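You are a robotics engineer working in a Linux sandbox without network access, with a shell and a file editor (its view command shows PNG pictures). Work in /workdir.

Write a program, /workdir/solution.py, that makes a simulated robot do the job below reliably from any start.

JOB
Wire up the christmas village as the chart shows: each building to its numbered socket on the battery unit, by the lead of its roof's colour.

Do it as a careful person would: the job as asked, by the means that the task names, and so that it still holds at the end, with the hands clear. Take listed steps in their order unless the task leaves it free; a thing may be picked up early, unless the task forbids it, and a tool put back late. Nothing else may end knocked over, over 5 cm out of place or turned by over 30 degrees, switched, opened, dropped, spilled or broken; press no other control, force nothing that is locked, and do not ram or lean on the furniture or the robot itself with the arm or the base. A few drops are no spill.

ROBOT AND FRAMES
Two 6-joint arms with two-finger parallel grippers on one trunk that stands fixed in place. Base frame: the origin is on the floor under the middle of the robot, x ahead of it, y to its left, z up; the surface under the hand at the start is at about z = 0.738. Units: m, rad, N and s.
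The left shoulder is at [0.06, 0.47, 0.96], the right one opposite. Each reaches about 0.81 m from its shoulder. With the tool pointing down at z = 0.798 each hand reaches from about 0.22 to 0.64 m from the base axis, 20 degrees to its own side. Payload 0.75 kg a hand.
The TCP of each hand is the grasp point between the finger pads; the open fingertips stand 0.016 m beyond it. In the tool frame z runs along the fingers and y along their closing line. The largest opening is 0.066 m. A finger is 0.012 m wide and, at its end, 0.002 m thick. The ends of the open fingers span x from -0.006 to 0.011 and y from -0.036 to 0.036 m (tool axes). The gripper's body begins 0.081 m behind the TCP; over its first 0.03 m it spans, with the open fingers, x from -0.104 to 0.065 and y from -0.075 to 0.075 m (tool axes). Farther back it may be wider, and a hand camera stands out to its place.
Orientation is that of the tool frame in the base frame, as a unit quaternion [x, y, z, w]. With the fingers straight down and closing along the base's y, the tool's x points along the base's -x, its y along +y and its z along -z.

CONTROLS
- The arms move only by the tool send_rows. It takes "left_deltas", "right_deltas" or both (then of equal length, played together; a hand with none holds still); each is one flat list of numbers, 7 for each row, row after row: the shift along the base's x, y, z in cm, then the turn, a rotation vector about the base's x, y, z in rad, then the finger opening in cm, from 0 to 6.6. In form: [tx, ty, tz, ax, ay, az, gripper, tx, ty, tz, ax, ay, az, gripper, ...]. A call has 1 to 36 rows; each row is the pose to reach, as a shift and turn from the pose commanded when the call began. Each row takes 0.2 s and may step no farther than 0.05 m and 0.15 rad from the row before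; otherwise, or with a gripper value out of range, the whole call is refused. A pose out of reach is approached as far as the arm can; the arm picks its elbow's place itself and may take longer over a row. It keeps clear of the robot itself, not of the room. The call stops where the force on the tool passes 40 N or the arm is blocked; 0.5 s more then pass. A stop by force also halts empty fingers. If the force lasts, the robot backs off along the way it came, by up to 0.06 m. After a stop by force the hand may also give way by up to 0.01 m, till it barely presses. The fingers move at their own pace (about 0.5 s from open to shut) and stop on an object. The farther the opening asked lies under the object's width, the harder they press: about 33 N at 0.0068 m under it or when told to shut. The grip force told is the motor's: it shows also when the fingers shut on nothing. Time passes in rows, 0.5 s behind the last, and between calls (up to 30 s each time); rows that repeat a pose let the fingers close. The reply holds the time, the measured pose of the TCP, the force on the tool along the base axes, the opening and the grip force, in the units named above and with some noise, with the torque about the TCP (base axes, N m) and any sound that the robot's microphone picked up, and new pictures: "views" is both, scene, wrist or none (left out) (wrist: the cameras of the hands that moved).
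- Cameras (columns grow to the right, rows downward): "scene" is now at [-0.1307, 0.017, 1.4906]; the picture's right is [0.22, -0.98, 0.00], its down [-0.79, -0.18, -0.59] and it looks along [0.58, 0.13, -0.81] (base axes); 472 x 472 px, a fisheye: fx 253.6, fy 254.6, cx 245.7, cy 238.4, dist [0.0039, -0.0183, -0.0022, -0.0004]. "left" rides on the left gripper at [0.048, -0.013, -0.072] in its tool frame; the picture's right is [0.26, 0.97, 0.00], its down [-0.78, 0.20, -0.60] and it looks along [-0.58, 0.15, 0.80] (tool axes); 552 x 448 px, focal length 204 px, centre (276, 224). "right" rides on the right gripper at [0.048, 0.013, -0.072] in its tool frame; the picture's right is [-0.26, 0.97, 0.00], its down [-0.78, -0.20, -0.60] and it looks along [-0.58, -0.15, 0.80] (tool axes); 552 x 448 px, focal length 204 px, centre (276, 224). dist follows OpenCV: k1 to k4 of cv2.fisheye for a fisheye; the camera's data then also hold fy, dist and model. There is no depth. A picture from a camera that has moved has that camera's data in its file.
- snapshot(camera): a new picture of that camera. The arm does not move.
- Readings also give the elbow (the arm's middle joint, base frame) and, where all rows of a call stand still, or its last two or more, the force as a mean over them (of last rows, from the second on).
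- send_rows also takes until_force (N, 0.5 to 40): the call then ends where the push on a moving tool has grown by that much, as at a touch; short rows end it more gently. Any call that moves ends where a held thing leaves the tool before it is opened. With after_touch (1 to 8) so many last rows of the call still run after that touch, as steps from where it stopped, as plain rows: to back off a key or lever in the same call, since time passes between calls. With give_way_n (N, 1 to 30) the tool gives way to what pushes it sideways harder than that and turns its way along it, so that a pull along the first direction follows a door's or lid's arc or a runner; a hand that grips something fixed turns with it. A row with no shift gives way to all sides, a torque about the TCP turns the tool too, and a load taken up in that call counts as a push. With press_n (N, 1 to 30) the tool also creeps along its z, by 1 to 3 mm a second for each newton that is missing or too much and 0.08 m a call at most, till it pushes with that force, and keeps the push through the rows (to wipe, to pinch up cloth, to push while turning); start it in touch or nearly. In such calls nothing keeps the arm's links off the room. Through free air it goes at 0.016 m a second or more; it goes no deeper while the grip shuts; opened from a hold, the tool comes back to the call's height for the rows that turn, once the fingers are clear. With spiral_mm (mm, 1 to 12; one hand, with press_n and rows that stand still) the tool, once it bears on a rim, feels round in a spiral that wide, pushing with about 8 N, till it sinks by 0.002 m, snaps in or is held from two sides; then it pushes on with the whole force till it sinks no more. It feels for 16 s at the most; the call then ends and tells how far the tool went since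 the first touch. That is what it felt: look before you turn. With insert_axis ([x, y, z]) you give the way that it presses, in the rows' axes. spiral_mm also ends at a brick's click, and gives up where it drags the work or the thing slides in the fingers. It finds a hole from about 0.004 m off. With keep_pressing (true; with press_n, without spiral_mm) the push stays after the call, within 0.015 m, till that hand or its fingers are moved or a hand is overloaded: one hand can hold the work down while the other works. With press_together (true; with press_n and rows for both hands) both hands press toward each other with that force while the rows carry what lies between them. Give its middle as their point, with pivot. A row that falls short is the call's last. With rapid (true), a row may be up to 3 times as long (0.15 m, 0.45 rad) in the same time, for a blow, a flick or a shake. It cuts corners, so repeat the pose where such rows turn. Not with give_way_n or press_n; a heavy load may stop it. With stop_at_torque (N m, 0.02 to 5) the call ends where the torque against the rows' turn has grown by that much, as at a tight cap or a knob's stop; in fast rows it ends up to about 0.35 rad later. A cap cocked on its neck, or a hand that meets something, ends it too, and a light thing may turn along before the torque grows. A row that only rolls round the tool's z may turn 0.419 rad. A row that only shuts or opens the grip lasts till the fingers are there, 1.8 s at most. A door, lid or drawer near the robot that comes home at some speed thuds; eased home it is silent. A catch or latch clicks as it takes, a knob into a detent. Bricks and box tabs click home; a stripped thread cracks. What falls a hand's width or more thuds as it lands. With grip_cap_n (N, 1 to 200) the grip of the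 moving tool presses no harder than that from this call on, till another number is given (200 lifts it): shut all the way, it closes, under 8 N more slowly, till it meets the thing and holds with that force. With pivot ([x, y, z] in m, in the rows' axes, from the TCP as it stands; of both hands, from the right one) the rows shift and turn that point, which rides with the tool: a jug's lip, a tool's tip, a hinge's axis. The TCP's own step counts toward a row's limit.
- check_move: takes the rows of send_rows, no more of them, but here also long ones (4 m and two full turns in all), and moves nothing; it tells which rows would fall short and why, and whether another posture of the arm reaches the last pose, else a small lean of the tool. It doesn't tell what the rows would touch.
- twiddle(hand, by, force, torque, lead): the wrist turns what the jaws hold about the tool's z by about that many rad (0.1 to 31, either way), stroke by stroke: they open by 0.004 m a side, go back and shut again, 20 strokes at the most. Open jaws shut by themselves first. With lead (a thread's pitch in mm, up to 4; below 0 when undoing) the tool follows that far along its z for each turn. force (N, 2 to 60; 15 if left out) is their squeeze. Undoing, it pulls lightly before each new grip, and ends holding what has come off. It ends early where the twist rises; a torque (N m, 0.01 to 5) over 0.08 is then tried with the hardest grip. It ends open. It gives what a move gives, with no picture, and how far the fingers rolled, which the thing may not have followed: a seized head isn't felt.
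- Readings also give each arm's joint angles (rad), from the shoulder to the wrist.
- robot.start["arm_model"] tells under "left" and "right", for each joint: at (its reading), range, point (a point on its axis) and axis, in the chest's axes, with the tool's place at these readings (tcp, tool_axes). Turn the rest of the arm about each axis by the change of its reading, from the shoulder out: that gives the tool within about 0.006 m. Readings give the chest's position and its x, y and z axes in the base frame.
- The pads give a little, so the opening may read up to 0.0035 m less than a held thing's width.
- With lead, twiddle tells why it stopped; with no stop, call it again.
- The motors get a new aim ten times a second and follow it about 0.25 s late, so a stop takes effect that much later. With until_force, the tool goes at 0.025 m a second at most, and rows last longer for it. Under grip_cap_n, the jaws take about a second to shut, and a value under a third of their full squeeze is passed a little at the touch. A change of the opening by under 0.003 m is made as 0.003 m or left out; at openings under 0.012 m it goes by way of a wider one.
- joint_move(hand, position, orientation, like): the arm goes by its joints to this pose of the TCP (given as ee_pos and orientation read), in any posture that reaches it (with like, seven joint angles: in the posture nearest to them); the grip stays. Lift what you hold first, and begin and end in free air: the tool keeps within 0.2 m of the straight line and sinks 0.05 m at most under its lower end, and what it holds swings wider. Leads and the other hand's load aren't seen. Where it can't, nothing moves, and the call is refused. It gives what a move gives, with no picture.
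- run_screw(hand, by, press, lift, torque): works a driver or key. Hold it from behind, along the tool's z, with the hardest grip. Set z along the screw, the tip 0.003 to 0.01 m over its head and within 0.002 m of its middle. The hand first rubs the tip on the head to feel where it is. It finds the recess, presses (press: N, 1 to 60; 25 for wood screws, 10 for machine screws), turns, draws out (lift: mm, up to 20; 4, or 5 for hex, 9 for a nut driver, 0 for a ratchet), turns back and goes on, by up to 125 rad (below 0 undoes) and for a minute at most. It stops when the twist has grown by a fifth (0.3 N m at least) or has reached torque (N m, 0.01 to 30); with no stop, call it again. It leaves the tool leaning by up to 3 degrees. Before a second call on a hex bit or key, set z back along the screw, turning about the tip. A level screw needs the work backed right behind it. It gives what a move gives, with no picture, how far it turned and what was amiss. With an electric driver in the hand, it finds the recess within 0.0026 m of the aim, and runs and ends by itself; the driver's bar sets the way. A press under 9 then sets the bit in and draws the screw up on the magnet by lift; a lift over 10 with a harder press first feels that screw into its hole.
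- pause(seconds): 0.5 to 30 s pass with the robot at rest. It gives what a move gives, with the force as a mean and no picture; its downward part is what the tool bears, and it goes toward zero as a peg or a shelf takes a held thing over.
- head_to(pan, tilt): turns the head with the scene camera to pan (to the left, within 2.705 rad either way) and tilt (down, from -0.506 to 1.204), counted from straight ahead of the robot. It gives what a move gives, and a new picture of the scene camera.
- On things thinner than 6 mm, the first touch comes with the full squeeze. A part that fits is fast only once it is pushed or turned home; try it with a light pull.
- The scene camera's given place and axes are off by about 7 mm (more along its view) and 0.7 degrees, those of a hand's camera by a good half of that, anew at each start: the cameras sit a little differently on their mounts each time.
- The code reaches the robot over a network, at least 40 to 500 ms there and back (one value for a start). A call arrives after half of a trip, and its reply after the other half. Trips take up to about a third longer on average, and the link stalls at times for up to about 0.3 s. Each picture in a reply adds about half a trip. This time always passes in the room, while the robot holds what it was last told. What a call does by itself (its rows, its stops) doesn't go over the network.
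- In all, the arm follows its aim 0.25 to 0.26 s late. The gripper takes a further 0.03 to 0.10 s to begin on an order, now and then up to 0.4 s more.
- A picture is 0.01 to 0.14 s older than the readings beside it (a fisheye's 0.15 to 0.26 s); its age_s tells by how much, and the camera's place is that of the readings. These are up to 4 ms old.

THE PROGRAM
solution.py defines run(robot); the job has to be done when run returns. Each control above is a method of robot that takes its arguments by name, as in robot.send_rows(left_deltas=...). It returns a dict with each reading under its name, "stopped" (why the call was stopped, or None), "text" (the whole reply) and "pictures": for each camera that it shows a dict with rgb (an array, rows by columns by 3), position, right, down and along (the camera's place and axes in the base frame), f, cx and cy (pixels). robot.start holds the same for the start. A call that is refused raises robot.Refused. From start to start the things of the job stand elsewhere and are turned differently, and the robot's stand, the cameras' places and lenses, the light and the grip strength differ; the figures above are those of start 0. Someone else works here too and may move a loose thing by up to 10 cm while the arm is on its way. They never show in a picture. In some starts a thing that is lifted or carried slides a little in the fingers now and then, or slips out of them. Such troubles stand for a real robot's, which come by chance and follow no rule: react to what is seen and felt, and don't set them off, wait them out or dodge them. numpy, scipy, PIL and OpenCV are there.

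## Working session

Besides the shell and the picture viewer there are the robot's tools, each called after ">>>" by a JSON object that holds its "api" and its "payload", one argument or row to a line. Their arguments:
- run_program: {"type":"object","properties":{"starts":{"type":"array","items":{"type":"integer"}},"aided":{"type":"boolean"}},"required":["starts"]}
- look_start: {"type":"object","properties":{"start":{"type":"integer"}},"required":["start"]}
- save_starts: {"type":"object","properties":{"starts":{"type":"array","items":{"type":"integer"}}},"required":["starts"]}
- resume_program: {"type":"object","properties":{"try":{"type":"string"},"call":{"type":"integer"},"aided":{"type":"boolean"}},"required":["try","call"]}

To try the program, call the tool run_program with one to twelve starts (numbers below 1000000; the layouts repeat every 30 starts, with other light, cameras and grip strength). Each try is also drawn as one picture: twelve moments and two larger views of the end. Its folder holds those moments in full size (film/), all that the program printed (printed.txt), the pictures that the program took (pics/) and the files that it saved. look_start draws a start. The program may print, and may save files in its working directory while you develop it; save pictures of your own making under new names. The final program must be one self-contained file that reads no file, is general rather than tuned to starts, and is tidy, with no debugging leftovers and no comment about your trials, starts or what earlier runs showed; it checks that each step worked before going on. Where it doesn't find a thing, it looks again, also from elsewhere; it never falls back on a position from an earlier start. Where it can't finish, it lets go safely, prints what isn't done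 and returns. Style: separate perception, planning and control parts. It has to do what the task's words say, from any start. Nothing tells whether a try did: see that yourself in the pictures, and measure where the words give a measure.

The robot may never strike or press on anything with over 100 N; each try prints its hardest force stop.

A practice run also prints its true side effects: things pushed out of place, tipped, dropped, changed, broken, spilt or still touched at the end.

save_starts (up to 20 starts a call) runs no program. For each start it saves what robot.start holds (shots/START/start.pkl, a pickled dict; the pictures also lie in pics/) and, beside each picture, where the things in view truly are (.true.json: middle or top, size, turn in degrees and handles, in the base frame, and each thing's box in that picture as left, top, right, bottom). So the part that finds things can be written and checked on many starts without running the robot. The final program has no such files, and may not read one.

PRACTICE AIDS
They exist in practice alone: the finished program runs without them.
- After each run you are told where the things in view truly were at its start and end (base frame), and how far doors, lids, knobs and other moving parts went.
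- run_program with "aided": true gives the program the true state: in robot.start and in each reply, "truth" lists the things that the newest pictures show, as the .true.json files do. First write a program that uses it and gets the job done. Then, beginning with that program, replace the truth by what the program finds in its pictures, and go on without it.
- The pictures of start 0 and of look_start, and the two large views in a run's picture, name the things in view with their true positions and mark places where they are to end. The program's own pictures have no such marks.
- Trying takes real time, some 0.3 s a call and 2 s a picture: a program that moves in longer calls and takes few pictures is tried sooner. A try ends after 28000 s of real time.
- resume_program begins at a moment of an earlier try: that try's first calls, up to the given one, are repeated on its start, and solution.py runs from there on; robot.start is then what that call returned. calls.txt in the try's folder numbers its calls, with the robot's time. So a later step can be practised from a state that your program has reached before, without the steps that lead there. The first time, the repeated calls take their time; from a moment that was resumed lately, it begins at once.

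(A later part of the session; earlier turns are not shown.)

View /workdir/dev/v/o_0.png

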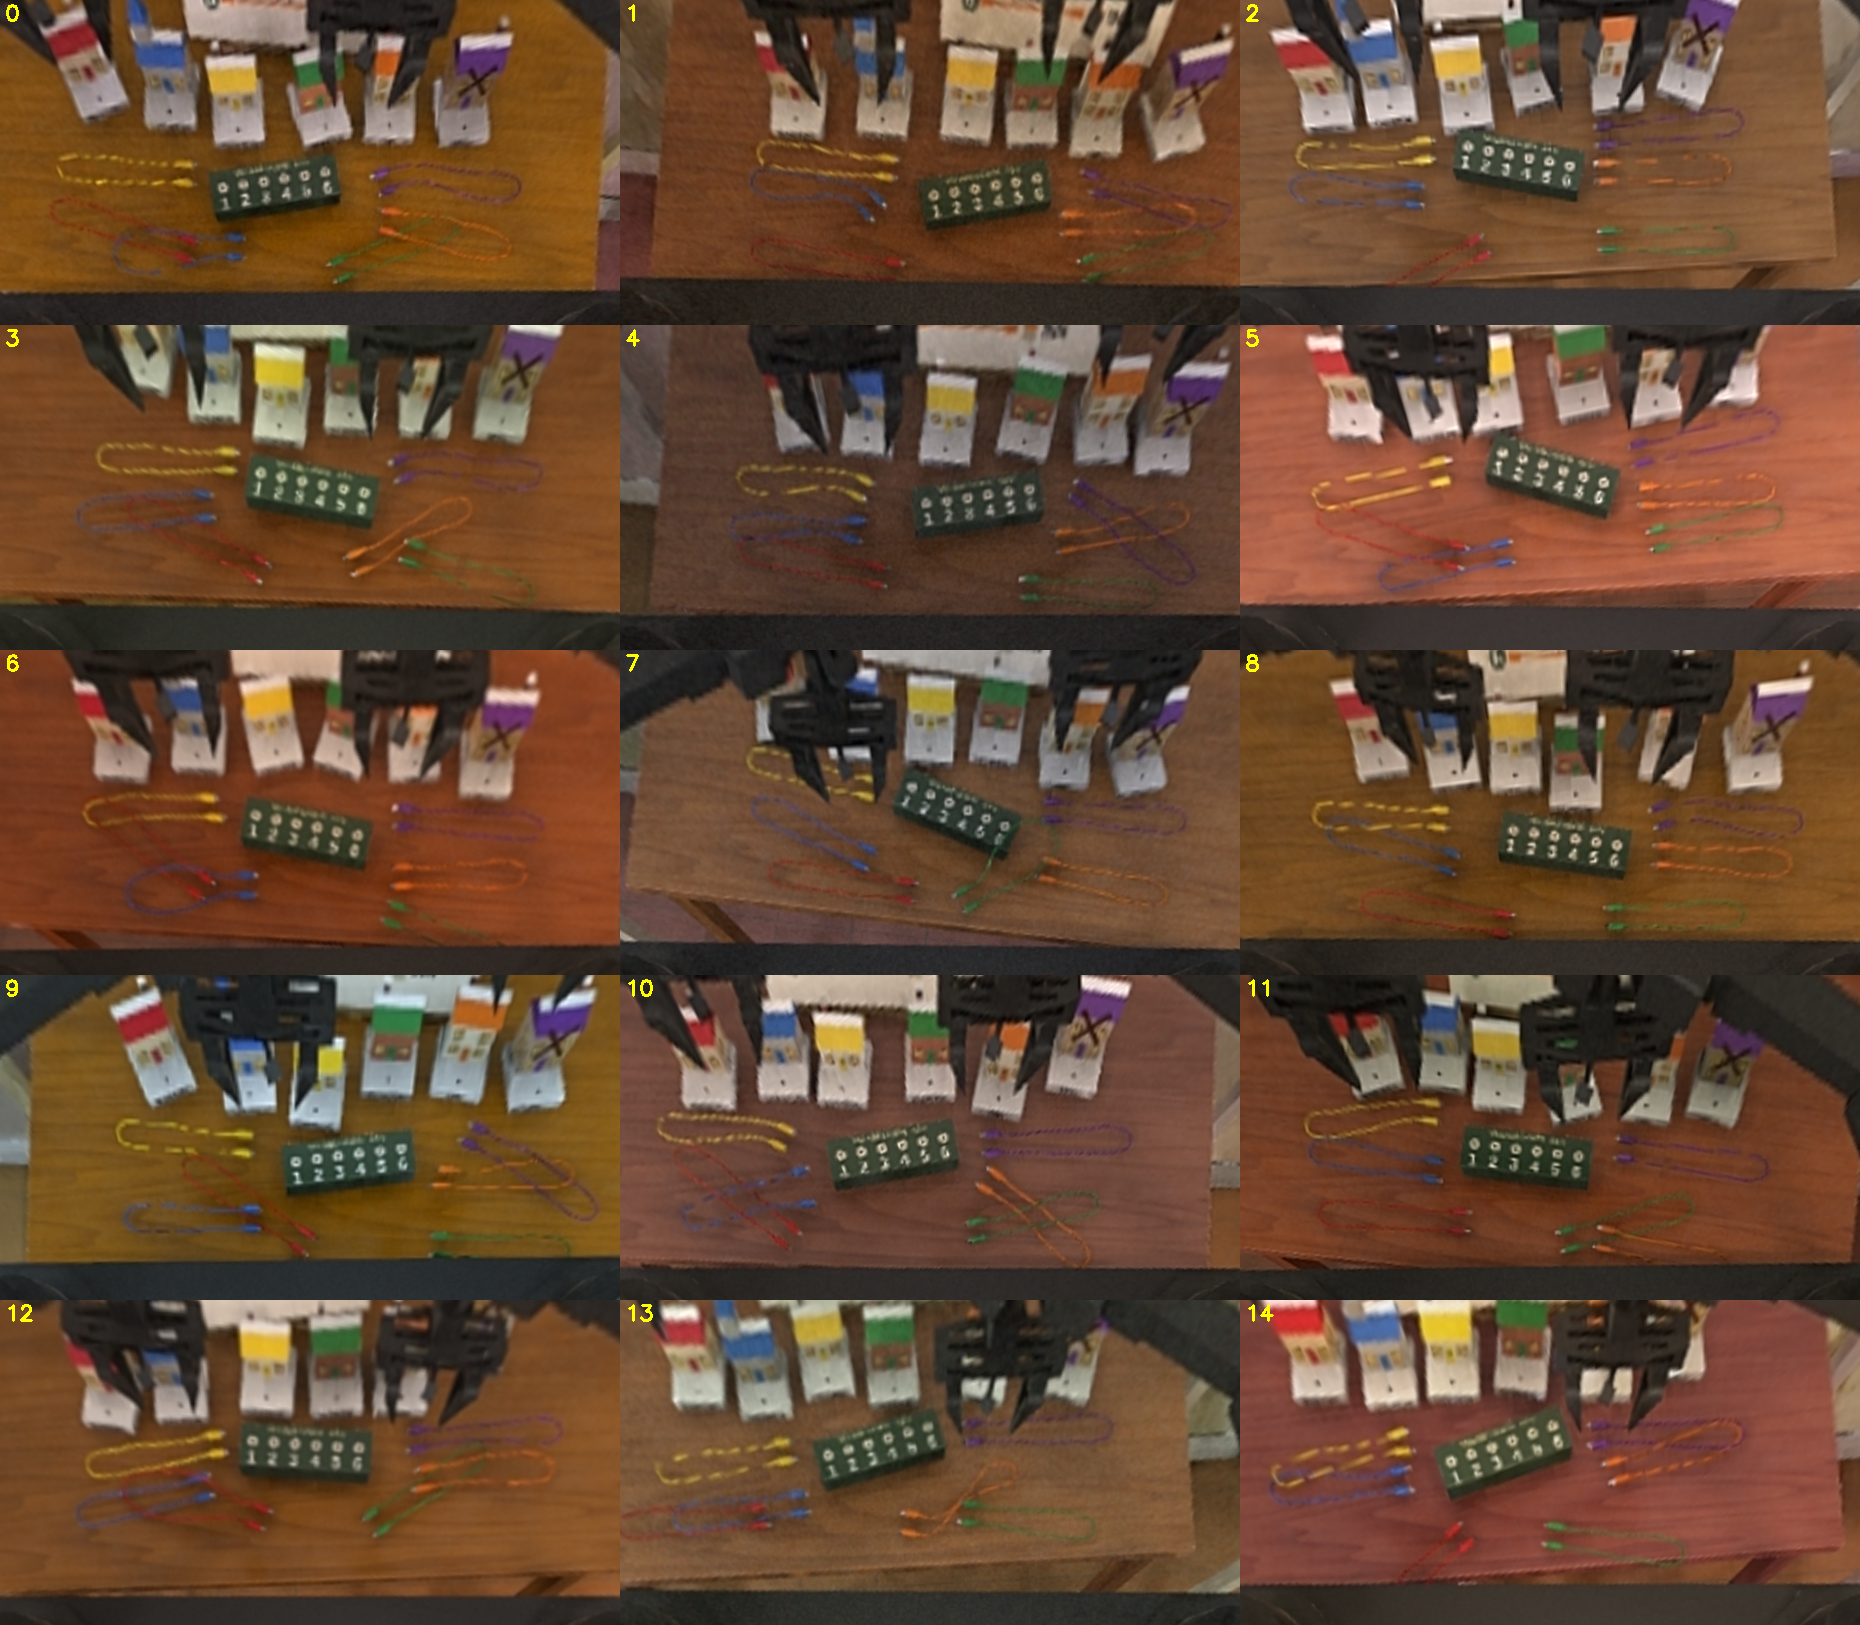

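View /workdir/dev/v/o_1.png

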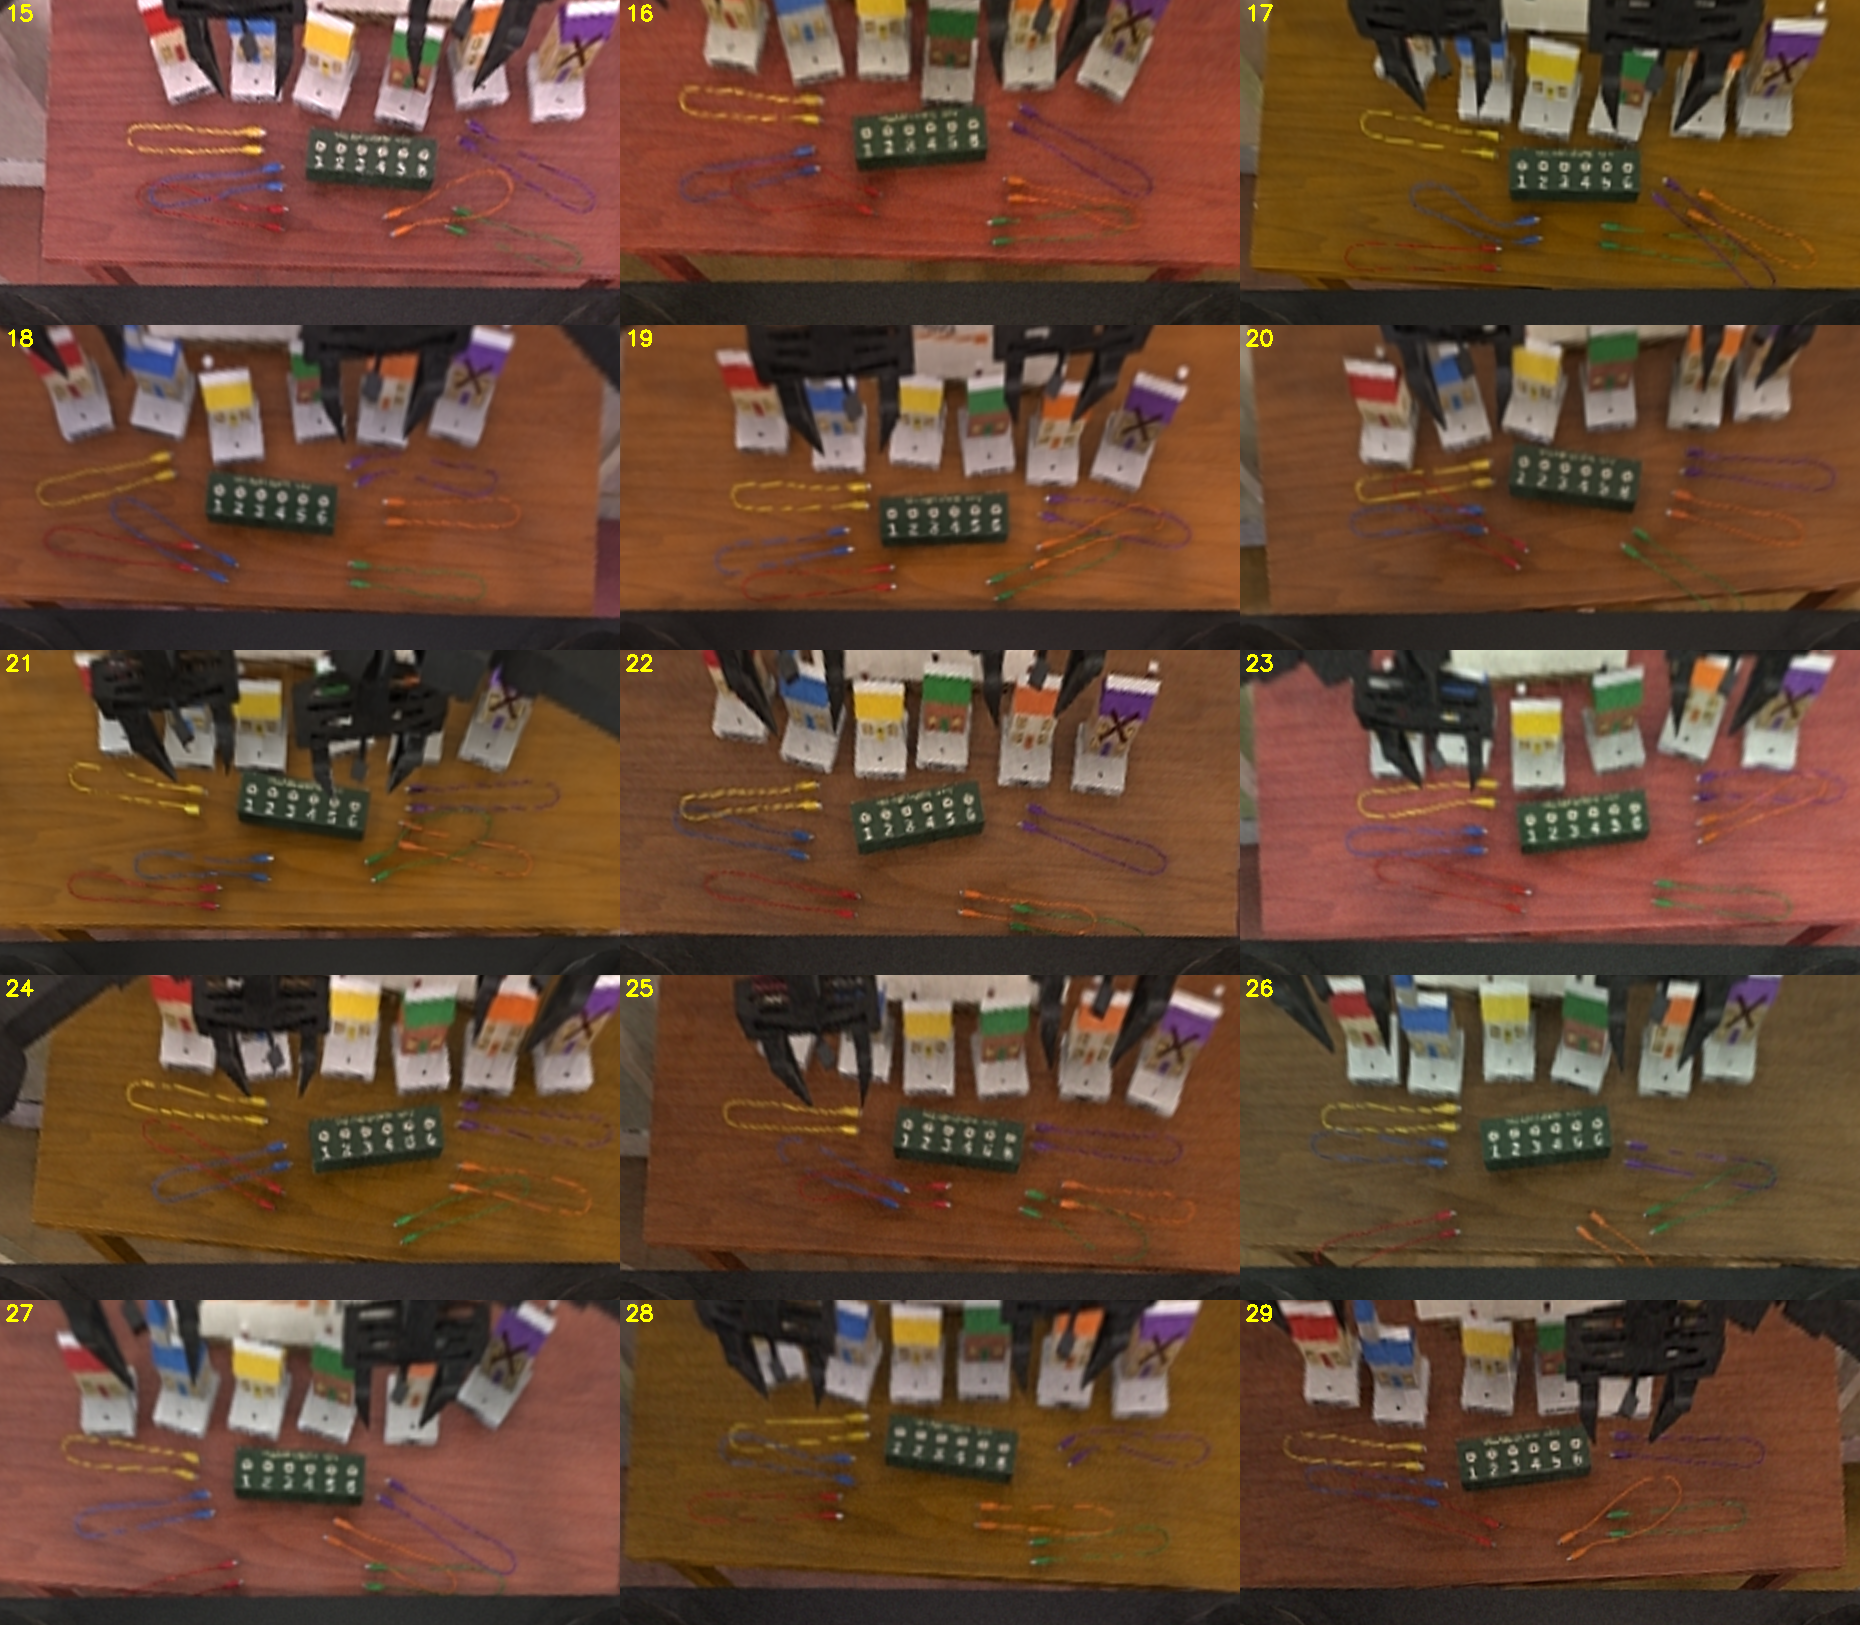

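```bash
cd /workdir && cat > dev/base.py <<'E'
import pickle, time
import numpy as np
import cv2
from scipy.spatial.transform import Rotation as Rot

UP = np.array([0., 0., 1.])
SIDE = {'left': 1.0, 'right': -1.0}
def unit(v):
    v = np.asarray(v, float); return v / np.linalg.norm(v)
def rotm(v): return Rot.from_rotvec(v).as_matrix()
def rotv(R): return Rot.from_matrix(R).as_rotvec()
def heading(a): return np.array([np.cos(a), np.sin(a), 0.])
def frame(z, x):
    z = unit(z); x = unit(x - z * (x @ z)); return np.column_stack([x, np.cross(z, x), z])
def pick_R(yaw, b):
    d = heading(yaw)
    return frame(d * np.cos(b) - UP * np.sin(b), d * np.sin(b) + UP * np.cos(b))
def plug_R(yaw, b):
    d = heading(yaw)
    return frame(d * np.sin(b) - UP * np.cos(b), -d * np.cos(b) - UP * np.sin(b))

class Kin:
    def __init__(s, model, chest):
        s.at = np.array(model['at']); s.rng = np.array(model['range'])
        s.pt = np.array(model['point']) + chest; s.ax = np.array(model['axis'])
        s.tcp = np.array(model['tcp']) + chest
        s.R0 = Rot.from_matrix(np.array(model['tool_axes']).T).as_matrix()
        s.idx = [0, 1, 3, 4, 5, 6]
    def fk(s, q, jac=False):
        R = np.eye(3); t = np.zeros(3); A = []; P = []
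        for i in s.idx:
            a = unit(s.ax[i]); A.append(R @ a); P.append(R @ s.pt[i] + t)
            Ri = rotm(a * (q[i] - s.at[i]))
            t = t + R @ (s.pt[i] - Ri @ s.pt[i]); R = R @ Ri
        p = R @ s.tcp + t
        if jac:
            A = np.array(A); P = np.array(P)
            return p, R @ s.R0, np.vstack([np.cross(A, p - P).T, A.T]), P
        return p, R @ s.R0
    def ik(s, p, R, q0):
        q = np.array(q0, float)
        for _ in range(60):
            pp, RR, J, _ = s.fk(q, True)
            e = np.r_[p - pp, 0.2 * rotv(R @ RR.T)]
            if np.linalg.norm(e) < 1e-5: break
            J = J.copy(); J[3:] *= 0.2
            dq = J.T @ np.linalg.solve(J @ J.T + 1e-5 * np.eye(6), e)
            q[s.idx] += dq * min(1, 0.4 / np.abs(dq).max())
        else: return None
        return (q + np.pi) % (2 * np.pi) - np.pi
    def ok(s, q): return q is not None and np.all(q >= s.rng[:, 0] - 1e-9) and np.all(q <= s.rng[:, 1] + 1e-9)

class Rig:
    def __init__(s, robot):
        s.r = robot; s.last = robot.start; s.log = [('start', {}, robot.start)]
        if 'arm_model' in robot.start:
            s.kin = {h: Kin(robot.start['arm_model'][h], np.array([0, 0, 0.96])) for h in SIDE}
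        s.grip = {h: robot.start[h + '_grip_width'] * 100 if robot.start[h + '_finger_force'] < 3 else 0 for h in SIDE}
    def call(s, name, **k):
        t = time.time()
        r = getattr(s.r, name)(**k)
        s.log.append((name, k, r))
        if 'left_ee_pos' in r: s.last = r
        print(len(s.log) - 1, name, {a: b for a, b in k.items() if 'deltas' not in a and a not in ('position', 'orientation', 'like')}, 't', r.get('time_s'), 'stopped', r.get('stopped'), 'real %.1f' % (time.time() - t))
        return r
    def pose(s, h):
        return np.array(s.last[h + '_ee_pos']), Rot.from_quat(s.last[h + '_orientation']).as_matrix()
    def show(s, h):
        l = s.last
        print('   ', h, l[h + '_ee_pos'], 'F', l[h + '_contact_force'], 'w', l[h + '_grip_width'], l[h + '_finger_force'], 'q', l[h + '_joint angles'])
    def step(s, h, dp, dr=(0, 0, 0), grip=None, speed=0.03, hold=0, n=None, **k):
        dp = np.array(dp, float); dr = np.array(dr, float)
        if grip is not None: s.grip[h] = grip
        n = n or int(max(1, np.ceil(np.linalg.norm(dp) / speed), np.ceil(np.linalg.norm(dr) / 0.13)))
        rows = []
        for i in list(range(1, n + 1)) + [n] * hold:
            rows += [*(dp * 100 * i / n), *(dr * i / n), min(6.6, s.grip[h])]
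        r = s.call('send_rows', **{h + '_deltas': [float(x) for x in rows]}, **k)
        s.show(h)
        return r
    def goto(s, h, p, R=None, **k):
        p0, R0 = s.pose(h)
        r = s.step(h, np.array(p) - p0, (0, 0, 0) if R is None else rotv(R @ R0.T), **k)
        p1, R1 = s.pose(h)
        print('    err', np.round((p1 - p) * 1000, 1), '' if R is None else np.round(np.degrees(rotv(R1 @ R.T)), 2))
        return r
    def jmove(s, h, p, R):
        q0 = np.array([0.6, 0.3, 0, 1.5, 0, 0.8, 0])
        q = s.kin[h].ik(np.array(p), R, q0)
        print('    ik', None if q is None else np.round(q, 2), s.kin[h].ok(q))
        r = s.call('joint_move', hand=h, position=[float(x) for x in p], orientation=[float(x) for x in Rot.from_matrix(R).as_quat()], like=[float(x) for x in q])
        s.show(h)
        p1, R1 = s.pose(h)
        print('    err', np.round((p1 - p) * 1000, 1), np.round(np.degrees(rotv(R1 @ R.T)), 2))
        return r
    def snap(s, c): return s.call('snapshot', camera=c)
    def save(s):
        pickle.dump(s.log, open('log.pkl', 'wb'))
E
cat > dev/t.py <<'E'
import sys; sys.path.insert(0,'dev')
from base import *
d=pickle.load(open('shots/0/start.pkl','rb'))
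k=Kin(d['arm_model']['left'],np.array([0,0,.96]))
print(k.fk(d['left_joint angles']), Rot.from_quat(d['left_orientation']).as_matrix())
q0 = np.array([0.6, 0.3, 0, 1.5, 0, 0.8, 0])
b=np.radians(47)
for p in [(0.2,0.15),(0.25,0.25),(0.33,0.14),(0.45,0.24),(0.5,0.1),(0.52,0.3)]:
    for yaw in (-135,-90,-60,-45,0):
        q=k.ik(np.array([*p,0.76]),pick_R(np.radians(yaw),b),q0)
        print('pick',p,yaw,None if q is None else np.round(np.degrees(q)),k.ok(q))
for p in [(0.58,0.42),(0.58,0.28),(0.55,0.12),(0.43,0.17),(0.43,0),(0.45,-0.15),(0.58,-0.05)]:
    for yaw in (-45,-20,0):
        q=k.ik(np.array([*p,0.79]),plug_R(np.radians(yaw),b),q0)
        print('plug',p,yaw,None if q is None else np.round(np.degrees(q)),k.ok(q))
E
python3 dev/t.py
```

```text
(array([0.36845686, 0.27970142, 1.05136467]), array([[-0.99979682,  0.00231864, -0.02002363],
       [ 0.00206047,  0.99991462,  0.01290379],
       [ 0.02005184,  0.01285991, -0.99971623]])) [[-0.99979803  0.00211971 -0.01998526]
 [ 0.00187974  0.99992601  0.01201835]
 [ 0.02000926  0.01197836 -0.99972804]]
pick (0.2, 0.15) -135 [ 43.  32.   0. 125.  66.  48.  31.] True
pick (0.2, 0.15) -90 [ 53.  26.   0. 145. 136.  37.   9.] True
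pick (0.2, 0.15) -60 [  70.   26.    0.  148. -168.   37.   -2.] True
pick (0.2, 0.15) -45 [ 79.  26.   0. 146.  40. -37. 172.] True
pick (0.2, 0.15) 0 [ 89.  32.   0. 126. -69.  47. -31.] True
pick (0.25, 0.25) -135 [ 23.  31.   0. 128.  52.  54.  24.] True
pick (0.25, 0.25) -90 [ 24.  26.   0. 150. 109.  41.   6.] True
pick (0.25, 0.25) -60 [ 40.  26.   0. 159. 161.  47.  -2.] True
pick (0.25, 0.25) -45 [  53.   26.    0.  160. -173.   48.    1.] True
pick (0.25, 0.25) 0 [ 76.  26.   0. 146. -95.  42. -12.] True
pick (0.33, 0.14) -135 [33. 43.  0. 99. 49. 61. 44.] True
pick (0.33, 0.14) -90 [ 36.  33.   0. 124.  97.  34.  36.] True
pick (0.33, 0.14) -60 [ 46.  30.   0. 132. 158.  26.  10.] True
pick (0.33, 0.14) -45 [ 53.  30.   0. 133.  13. -26. 174.] True
pick (0.33, 0.14) 0 [ 68.  35.   0. 118. -81.  40. -41.] True
pick (0.45, 0.24) -135 [15. 52.  0. 78. 37. 78. 43.] True
pick (0.45, 0.24) -90 [ 14.  39.   0. 107.  68.  46.  49.] True
pick (0.45, 0.24) -60 [ 19.  33.   0. 122. 110.  28.  35.] True
pick (0.45, 0.24) -45 [ 24.  32.   0. 126. 143.  23.  20.] True
pick (0.45, 0.24) 0 [  42.   33.    0.  121. -108.   29.  -36.] True
pick (0.5, 0.1) -135 [27. 80.  0. 19. 41. 95. 71.] False
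pick (0.5, 0.1) -90 [28. 51.  0. 80. 60. 44. 74.] True
pick (0.5, 0.1) -60 [34. 44.  0. 95. 87. 17. 74.] True
pick (0.5, 0.1) -45 [ 39.  43.   0.  97. 128.   6.  47.] True
pick (0.5, 0.1) 0 [ 51.  48.   0.  86. -67.  35. -76.] True
pick (0.52, 0.3) -135 [ 8. 63.  0. 54. 33. 92. 45.] True
pick (0.52, 0.3) -90 [ 4. 46.  0. 91. 56. 55. 56.] True
pick (0.52, 0.3) -60 [  8.  38.   0. 109.  85.  33.  52.] True
pick (0.52, 0.3) -45 [ 11.  36.   0. 115. 110.  24.  42.] True
pick (0.52, 0.3) 0 [  28.   35.    0.  116. -120.   21.  -37.] True
plug (0.58, 0.42) -45 [  -7.   38.    0.  103.   82.   36. -122.] True
plug (0.58, 0.42) -20 [   0.   34.    0.  112.  128.   18. -143.] True
plug (0.58, 0.42) 0 [  8.  33.   0. 114.  22. -15. -16.] True
plug (0.58, 0.28) -45 [  12.   39.    0.  102.   95.   24. -119.] True
plug (0.58, 0.28) -20 [ 20.  37.   0. 106.   0. -10.  -0.] True
plug (0.58, 0.28) 0 [  27.   38.    0.  103. -104.   20.  123.] True
plug (0.55, 0.12) -45 [  33.   43.    0.   92.  100.    9. -108.] True
plug (0.55, 0.12) -20 [ 40.  43.   0.  91. -89.  15. 103.] True
plug (0.55, 0.12) 0 [ 46.  47.   0.  83. -70.  34. 101.] True
plug (0.43, 0.17) -45 [ 36.  29.   0. 125. -18. -21.  11.] True
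plug (0.43, 0.17) -20 [  47.   30.    0.  122. -127.   25.  149.] True
plug (0.43, 0.17) 0 [ 53.  33.   0. 115. -90.  36. 133.] True
plug (0.43, 0) -45 [ 54.  42.   0.  94.  68.  -7. -61.] True
plug (0.43, 0) -20 [ 61.  46.   0.  86. -74.  30. 102.] True
plug (0.43, 0) 0 [ 65.  52.   0.  72. -60.  50. 103.] True
plug (0.45, -0.15) -45 [ 61.  70.   0.  36. -23.  31.  31.] True
plug (0.45, -0.15) -20 None False
plug (0.45, -0.15) 0 None False
plug (0.58, -0.05) -45 [45. 69.  0. 37. -0. 27. -0.] True
plug (0.58, -0.05) -20 None False
plug (0.58, -0.05) 0 None False
```

```bash
cd /workdir && cat > dev/e1.py <<'E'

def run(robot):
    g = Rig(robot)
    import os
    print(os.getcwd(), [a for a in dir(robot) if not a.startswith('_')])
    try:
        b = np.radians(47)
        g.call('head_to', pan=0.0, tilt=0.9)
        R = pick_R(np.radians(-92), b)
        g.jmove('left', [0.328, 0.138, 0.90], R)
        print(g.last['text'])
        g.snap('left')
        g.jmove('right', [0.30, -0.08, 0.86], plug_R(np.radians(60), np.radians(40)))
        g.snap('right')
        g.goto('left', [0.328, 0.138, 0.82], R, views='wrist')
        print(g.last['text'])
        g.goto('left', [0.328, 0.138, 0.79], R, grip=3.0, views='both')
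        g.snap('right')
        g.goto('left', [0.328, 0.138, 0.79], R, grip=0.0, hold=3, views='wrist')
        g.goto('left', [0.328, 0.138, 0.90], R, grip=1.2)
        g.jmove('right', [0.30, -0.28, 0.96], plug_R(np.radians(30), np.radians(10)))
        R = plug_R(0, b)
        g.jmove('left', [0.41, 0.17, 0.90], R)
        g.snap('left')
        g.goto('left', [0.41, 0.17, 0.83], R, views='wrist')
        g.goto('left', [0.41, 0.17, 0.83], R, grip=6.6, hold=2, views='both')
        g.goto('left', [0.48, 0.14, 0.84], R, views='wrist')
        g.goto('left', [0.52, 0.14, 0.83], R, grip=1.2, views='both')
        g.snap('right')
        print(g.last.get('truth'))
    finally:
        g.save()
E
cat dev/base.py dev/e1.py > solution.py
```

```text
(no output)
```

>>> {"api": "run_program", "payload": {
  "starts": [0],
  "aided": true
}}

```text
start 0: the program ran to its end; ended at 28 s after 18 calls; force stops 0; side effects: none; picture: runs/004_start0/film.png
truly, at the start (base frame, m): red lead middle [0.354, 0.387, 0.74]; red plug middle [0.287, 0.242, 0.744], turned 162.0 degrees; red plug middle [0.323, 0.231, 0.744], turned 162.0 degrees; blue lead middle [0.303, 0.279, 0.741]; blue plug middle [0.289, 0.14, 0.744], turned 178.0 degrees; blue plug middle [0.328, 0.138, 0.744], turned 178.0 degrees; yellow lead middle [0.465, 0.38, 0.74]; yellow plug middle [0.438, 0.239, 0.744], turned 176.0 degrees; yellow plug middle [0.474, 0.236, 0.744], turned 176.0 degrees; green lead middle [0.317, -0.203, 0.74]; green plug middle [0.246, -0.078, 0.744], turned 23.0 degrees; green plug middle [0.281, -0.064, 0.744], turned 23.0 degrees; orange lead middle [0.329, -0.306, 0.741]; orange plug middle [0.339, -0.164, 0.744], turned -15.0 degrees; orange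 plug middle [0.38, -0.17, 0.744], turned -5.0 degrees; purple lead middle [0.443, -0.313, 0.74]
truly, at the end (base frame, m): red lead middle [0.354, 0.387, 0.74]; blue lead middle [0.303, 0.279, 0.741]; blue plug middle [0.289, 0.14, 0.744], turned 178.0 degrees; yellow lead middle [0.465, 0.38, 0.74]; green lead middle [0.317, -0.203, 0.74]; green plug middle [0.246, -0.078, 0.744], turned 23.0 degrees; green plug middle [0.281, -0.064, 0.744], turned 23.0 degrees; orange lead middle [0.329, -0.306, 0.741]; orange plug middle [0.339, -0.164, 0.744], turned -15.0 degrees; orange plug middle [0.38, -0.17, 0.744], turned -5.0 degrees; purple lead middle [0.443, -0.313, 0.74]; purple plug middle [0.421, -0.168, 0.744], turned 25.0 degrees; purple plug middle [0.455, -0.153, 0.744], turned 25.0 degrees; model cottage middle [0.572, 0.131, 0.787], turned -87.0 degrees; battery unit middle [0.416, 0.058, 0.756], turned -82.0 degrees; model school middle [0.576, -0.031, 0.793], turned -73.0 degrees
'name': 'red lead', 'centre': [0.354, 0.387, 0.74], 'corners': [[0.329, 0.25, 0.743], [0.405, 0.496, 0.739], [0.377, 0.508, 0.739], [0.294, 0.262, 0.743]], 'top_z': 0.743}, {'name': 'blue lead', 'centre': [0.303, 0.279, 0.741], 'corners': [[0.29, 0.16, 0.743], [0.329, 0.159, 0.743], [0.32, 0.376, 0.742], [0.276, 0.376, 0.739]], 'top_z': 0.743}, {'name': 'blue plug', 'centre': [0.289, 0.14, 0.744], 'size': [0.012, 0.012, 0.046], 'yaw': 178.0, 'tilt': 90, 'foot_top_z': [0.737, 0.75]}, {'name': 'yellow lead', 'centre': [0.465, 0.38, 0.74], 'corners': [[0.439, 0.259, 0.743], [0.476, 0.257, 0.743], [0.49, 0.486, 0.739], [0.456, 0.487, 0.739]], 'top_z': 0.743}, {'name': 'green lead', 'centre': [0.317, -0.203, 0.74], 'corners': [[0.341, -0.309, 0.739], [0.37, -0.295, 0.739], [0.289,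 -0.083, 0.743], [0.254, -0.097, 0.743]], 'top_z': 0.743}, {'name': 'green plug', 'centre': [0.281, -0.064, 0.744], 'size': [0.012, 0.012, 0.046], 'yaw': 23.0, 'tilt': 90, 'foot_top_z': [0.738, 0.75]}, {'name': 'orange lead', 'centre': [0.329, -0.306, 0.741], 'corners': [[0.321, -0.41, 0.739], [0.378, -0.191, 0.743], [0.333, -0.184, 0.744], [0.292, -0.407, 0.739]], 'top_z': 0.744}, {'name': 'orange plug', 'centre': [0.339, -0.164, 0.744], 'size': [0.012, 0.012, 0.046], 'yaw': -15.0, 'tilt': 90, 'foot_top_z': [0.737, 0.75]}, {'name': 'orange plug', 'centre': [0.38, -0.17, 0.744], 'size': [0.012, 0.012, 0.046], 'yaw': -5.0, 'tilt': 90, 'foot_top_z': [0.737, 0.75]}, {'name': 'purple lead', 'centre': [0.443, -0.313, 0.74], 'corners': [[0.445, -0.433, 0.739], [0.464, -0.171, 0.743], [0.43, -0.187, 0.743], [0.414, -0.43, 0.739]], 'top_z': 0.743}, {'name': 'purple plug', 'centre': [0.421, -0.168, 0.744], 'size': [0.012, 0.012, 0.046], 'yaw': 25.0, 'tilt': 90, 'foot_top_z': [0.737, 0.75]}, {'name': 'purple plug', 'centre': [0.455, -0.153, 0.744], 'size': [0.012, 0.012, 0.046], 'yaw': 25.0, 'tilt': 90, 'foot_top_z': [0.737, 0.75]}, {'name': 'model cottage', 'centre': [0.572, 0.131, 0.787], 'size': [0.1, 0.124, 0.098], 'yaw': -87.0, 'tilt': 0, 'foot_top_z': [0.738, 0.836]}, {'name': 'battery unit', 'centre': [0.416, 0.058, 0.756], 'size': [0.25, 0.08, 0.036], 'yaw': -82.0, 'tilt': 0, 'foot_top_z': [0.738, 0.774]}, {'name': 'model school', 'centre': [0.576, -0.031, 0.793], 'size': [0.1, 0.124, 0.11], 'yaw': -73.0, 'tilt': 0, 'foot_top_z': [0.738, 0.848]}, {'name': 'model church', 'centre': [0.608, 0.262, 0.817], 'size': [0.1, 0.124, 0.158], 'yaw': -94.0, 'tilt': 0, 'foot_top_z': [0.738, 0.896]}]
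```

```bash
cd /workdir; ls -R runs/004_start0 | head -80; cut -c1-600 runs/004_start0/printed.txt; cut -c1-200 runs/004_start0/calls.txt | head
```

```text
runs/004_start0:
calls.txt
film
film.png
log.pkl
pics
printed.txt
solution.py

runs/004_start0/film:
00_0s.png
01_1s.png
02_1s.png
03_7s.png
04_10s.png
05_17s.png
06_17s.png
07_22s.png
08_24s.png
09_27s.png
10_27s.png
11_28s.png

runs/004_start0/pics:
000_left.json
000_left.png
000_right.json
000_right.png
000_scene.json
000_scene.png
001_scene.json
001_scene.png
003_left.json
003_left.png
006_right.json
006_right.png
007_left.json
007_left.png
008_left.json
008_left.png
008_scene.json
008_scene.png
009_right.json
009_right.png
010_left.json
010_left.png
015_left.json
015_left.png
016_left.json
016_left.png
018_left.json
018_left.png
018_scene.json
018_scene.png
019_left.json
019_left.png
020_left.json
020_left.png
020_scene.json
020_scene.png
021_right.json
021_right.png
/workdir/runs/004_start0 ['Refused', 'start']
1 head_to {'pan': 0.0, 'tilt': 0.9} t 1.3 stopped None real 1.4
    ik [0.62 0.18 0.   2.12 1.09 0.7  1.34] True
2 joint_move {'hand': 'left'} t 3.7 stopped None real 1.4
    left [0.3291, 0.1398, 0.8977] F [0.3, -0.4, 1.5] w 0.066 0.1 q [0.616, 0.182, 0.0, 2.117, 1.084, 0.7, 1.328]
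    err [ 1.1  1.8 -2.3] [ 0.29  0.02 -0.36]
time_s: 3.7
left_ee_pos: [0.3291, 0.1398, 0.8977]
left_orientation: [-0.645, 0.672, -0.252, -0.263]
left_contact_force: [0.3, -0.4, 1.5]
left_torque: [0.0, -0.05, -0.05]
left_grip_width: 0.066
left_finger_force: 0.1
left_joint angles: [0.616, 0.182, 0.0, 2.117, 1.084, 0.7, 1.328]
left_elbow: [0.1521, 0.405, 1.244]
right_ee_pos: [0.3435, -0.0756, 1.028]
right_orientation: [-0.003, 1.0, -0.01, -0.008]
right_contact_force: [1.0, 1.6, 0.6]
right_torque: [0.03, 0.0, -0.03]
right_grip_width: 0.066
right_finger_force: 0.0
right_joint angles: [0.948, 0.483, 0.0, 0.99, 0.002, 1.695, 0.939]
right_elbow: [0.1719, -0.3141, 1.198]
chest position: [-0.0, -0.0001, 0.96]
chest axes: [[1.0, 0.0, 0.0], [0.0, 1.0, 0.0], [0.0, 0.0, 1.0]]
head pan, tilt: [0.0, 0.902]
3 snapshot {'camera': 'left'} t None stopped None real 0.6
    ik [ 1.01  0.24  0.    2.17  0.68  0.04 -0.71] True
4 joint_move {'hand': 'right'} t 7.1 stopped None real 1.9
    right [0.2993, -0.0836, 0.8478] F [1.1, 1.7, -1.5] w 0.066 0.1 q [1.004, 0.267, 0.0, 2.171, 0.681, 0.047, -0.71]
    err [ -0.7  -3.6 -12.2] [-1.32  1.11 -0.08]
5 snapshot {'camera': 'right'} t None stopped None real 0.9
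6 send_rows {'views': 'wrist'} t 9.1 stopped None real 1.3
    left [0.3287, 0.1369, 0.8202] F [0.6, 0.2, 2.0] w 0.066 0.0 q [0.625, 0.389, 0.0, 2.157, 1.4, 0.613, 0.955]
    err [ 0.7 -1.1  0.2] [0.22 0.34 0.21]
time_s: 9.1
left_ee_pos: [0.3287, 0.1369, 0.8202]
left_orientation: [-0.649, 0.668, -0.252, -0.264]
left_contact_force: [0.6, 0.2, 2.0]
left_torque: [0.01, 0.02, -0.02]
left_grip_width: 0.066
left_finger_force: 0.0
left_joint angles: [0.625, 0.389, 0.0, 2.157, 1.4, 0.613, 0.955]
left_elbow: [0.197, 0.371, 1.215]
right_ee_pos: [0.2995, -0.0837, 0.8478]
right_orientation: [-0.47, 0.819, 0.166, 0.284]
right_contact_force: [1.7, 2.3, -1.2]
right_torque: [-0.02, 0.04, -0.01]
right_grip_width: 0.066
right_finger_force: 0.1
right_joint angles: [1.004, 0.267, 0.0, 2.173, 0.717, 0.045, -0.744]
right_elbow: [0.1328, -0.355, 1.2339]
left joints allow a turn about the tool's z of: [4.014, -2.094]
chest position: [-0.0, -0.0001, 0.96]
chest axes: [[1.0, 0.0, 0.0], [0.0, 1.0, 0.0], [0.0, 0.0, 1.0]]
head pan, tilt: [0.0, 0.902]
7 send_rows {'views': 'both'} t 10.5 stopped None real 1.4
    left [0.3268, 0.1378, 0.7906] F [0.3, -0.2, 0.6] w 0.0299 0.0 q [0.627, 0.475, 0.0, 2.168, 1.552, 0.602, 0.764]
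    err [-1.2 -0.2  0.6] [-0.08 -0.36 -0.03]
8 snapshot {'camera': 'right'} t None stopped None real 0.7
9 send_rows {'views': 'wrist'} t 12.9 stopped None real 1.3
    left [0.325, 0.1383, 0.7884] F [-0.3, 0.0, 0.9] w 0.0 25.4 q [0.627, 0.48, 0.0, 2.168, 1.545, 0.604, 0.773]
    err [-3.   0.3 -1.6] [0.11 0.17 0.01]
10 send_rows {} t 14.7 stopped None real 1.1
    left [0.3226, 0.1395, 0.8862] F [-1.8, -0.9, -1.1] w 0.0121 0.0 q [0.625, 0.206, 0.0, 2.129, 1.1, 0.7, 1.326]
    err [ -5.4   1.5 -13.8] [ 0.93  1.86 -0.31]
    ik [ 0.69 -0.22  0.    2.16 -0.03  1.03  0.18] True
11 joint_move {'hand': 'right'} t 16.8 stopped None real 1.3
    right [0.2967, -0.28, 0.9522] F [2.0, 1.5, 0.0] w 0.066 0.0 q [0.691, -0.204, 0.0, 2.173, -0.028, 1.026, 0.171]
    err [-3.3  0.  -7.8] [-0.65  1.14  0.47]
    ik [ 0.97  0.27  0.    2.02 -1.19  0.71  1.87] True
12 joint_move {'hand': 'left'} t 20.5 stopped None real 2.5
    left [0.4074, 0.1765, 0.892] F [-1.5, 2.7, 0.3] w 0.0121 0.1 q [0.97, 0.274, 0.0, 2.035, -1.176, 0.712, 1.866]
    err [-2.6  6.5 -8. ] [0.85 0.95 0.62]
13 snapshot {'camera': 'left'} t None stopped None real 0.5
14 send_rows {'views': 'wrist'} t 22.4 stopped None real 1.3
    left [0.4135, 0.1665, 0.8362] F [0.2, -0.6, 0.8] w 0.0121 0.2 q [0.97, 0.433, 0.0, 2.04, -1.426, 0.653, 2.166]
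    err [ 3.5 -3.5  6.2] [-0.37 -0.29 -0.29]
15 send_rows {'views': 'both'} t 24.1 stopped None real 1.6
    left [0.4099, 0.1689, 0.8294] F [-0.2, -0.5, 0.5] w 0.0656 0.1 q [0.976, 0.443, 0.0, 2.054, -1.445, 0.654, 2.196]
    err [-0.1 -1.1 -0.6] [-0.06 -0.18 -0.15]
16 send_rows {'views': 'wrist'} t 25.9 stopped None real 1.4
    left [0.4715, 0.1432, 0.834] F [-1.7, 1.4, 0.1] w 0.0656 0.1 q [0.887, 0.557, 0.0, 1.798, -1.286, 0.627, 1.918]
    err [-8.5  3.2 -6. ] [ 0.39  0.33 -0.33]
17 send_rows {'views': 'both'} t 27.3 stopped None real 1.5
    left [0.5198, 0.1391, 0.827] F [-2.3, 2.7, 1.4] w 0.0117 0.1 q [0.812, 0.658, 0.0, 1.627, -1.223, 0.6, 1.791]
    err [-0.2 -0.9 -3. ] [-0.03  0.33  0.36]
18 snapshot {'camera': 'right'} t None stopped None real 0.7
[{'name': 'red lead', 'centre': [0.354, 0.387, 0.74], 'corners': [[0.329, 0.25, 0.743], [0.405, 0.496, 0.739], [0.377, 0.508, 0.739], [0.294, 0.262, 0.743]], 'top_z': 0.743}, {'name': 'blue lead', 'centre': [0.303, 0.279, 0.741], 'corners': [[0.29, 0.16, 0.743], [0.329, 0.159, 0.743], [0.32, 0.376, 0.742], [0.276, 0.376, 0.739]], 'top_z': 0.743}, {'name': 'blue plug', 'centre': [0.289, 0.14, 0.744], 'size': [0.012, 0.012, 0.046], 'yaw': 178.0, 'tilt': 90, 'foot_top_z': [0.737, 0.75]}, {'name': 'yellow lead', 'centre': [0.465, 0.38, 0.74], 'corners': [[0.439, 0.259, 0.743], [0.476, 0.257, 0.743
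1 1.3 s head_to
2 3.7 s joint_move
3 4.1 s snapshot
4 7.1 s joint_move
5 7.4 s snapshot
6 9.1 s send_rows
7 10.5 s send_rows
8 11.1 s snapshot
9 12.9 s send_rows
10 14.7 s send_rows
```

View /workdir/runs/004_start0/film.png

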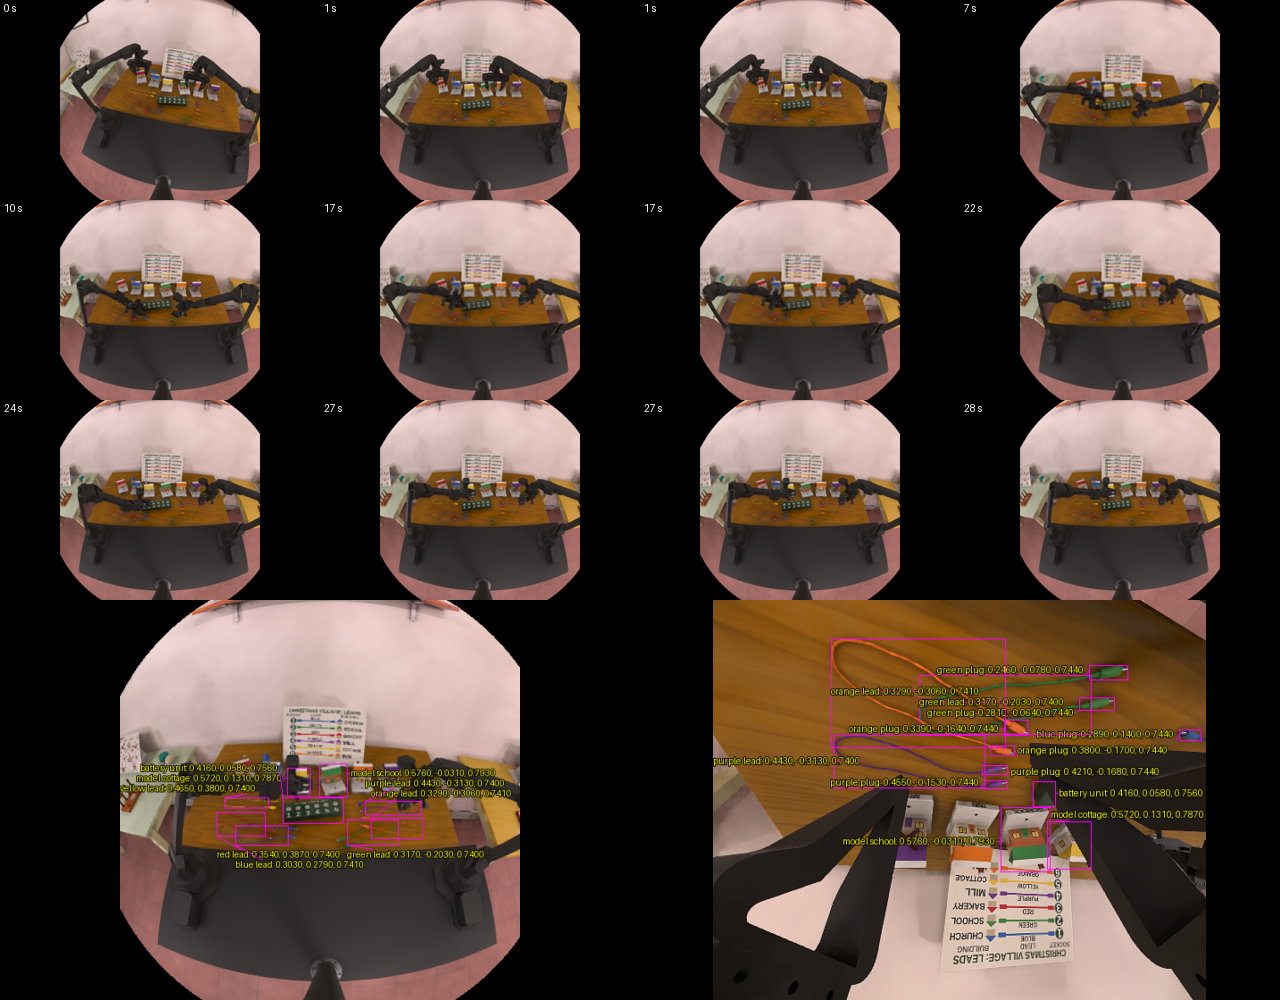

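```bash
cd /workdir && cat > dev/mv.py <<'E'
#!/usr/bin/env python3
"""mv.py out cols scale files..."""
import sys,numpy as np,cv2,os
out,cols,sc=sys.argv[1],int(sys.argv[2]),float(sys.argv[3])
ims=[]
for f in sys.argv[4:]:
    crop=None
    if '@' in f: f,c=f.split('@'); crop=list(map(int,c.split(',')))
    im=cv2.imread(f)
    if crop: im=im[crop[1]:crop[3],crop[0]:crop[2]]
    im=cv2.resize(im,None,fx=sc,fy=sc,interpolation=cv2.INTER_CUBIC if sc>1 else cv2.INTER_AREA)
    cv2.putText(im,os.path.basename(f)[:-4],(4,16),0,0.55,(0,255,255),1,cv2.LINE_AA)
    ims.append(im)
H=max(i.shape[0] for i in ims);W=max(i.shape[1] for i in ims)
rows=(len(ims)+cols-1)//cols
M=np.zeros((rows*H,cols*W,3),np.uint8)
for k,i in enumerate(ims): M[k//cols*H:k//cols*H+i.shape[0],k%cols*W:k%cols*W+i.shape[1]]=i
cv2.imwrite('/workdir/dev/v/'+out+'.png',M)
E
chmod +x dev/mv.py; cd runs/004_start0/pics; ../../../dev/mv.py a 3 1 003_left.png 007_left.png 008_left.png 010_left.png 006_right.png 009_right.png 015_left.png 016_left.png 018_left.png 019_left.png 020_left.png 021_right.png
```

```text
(no output)
```

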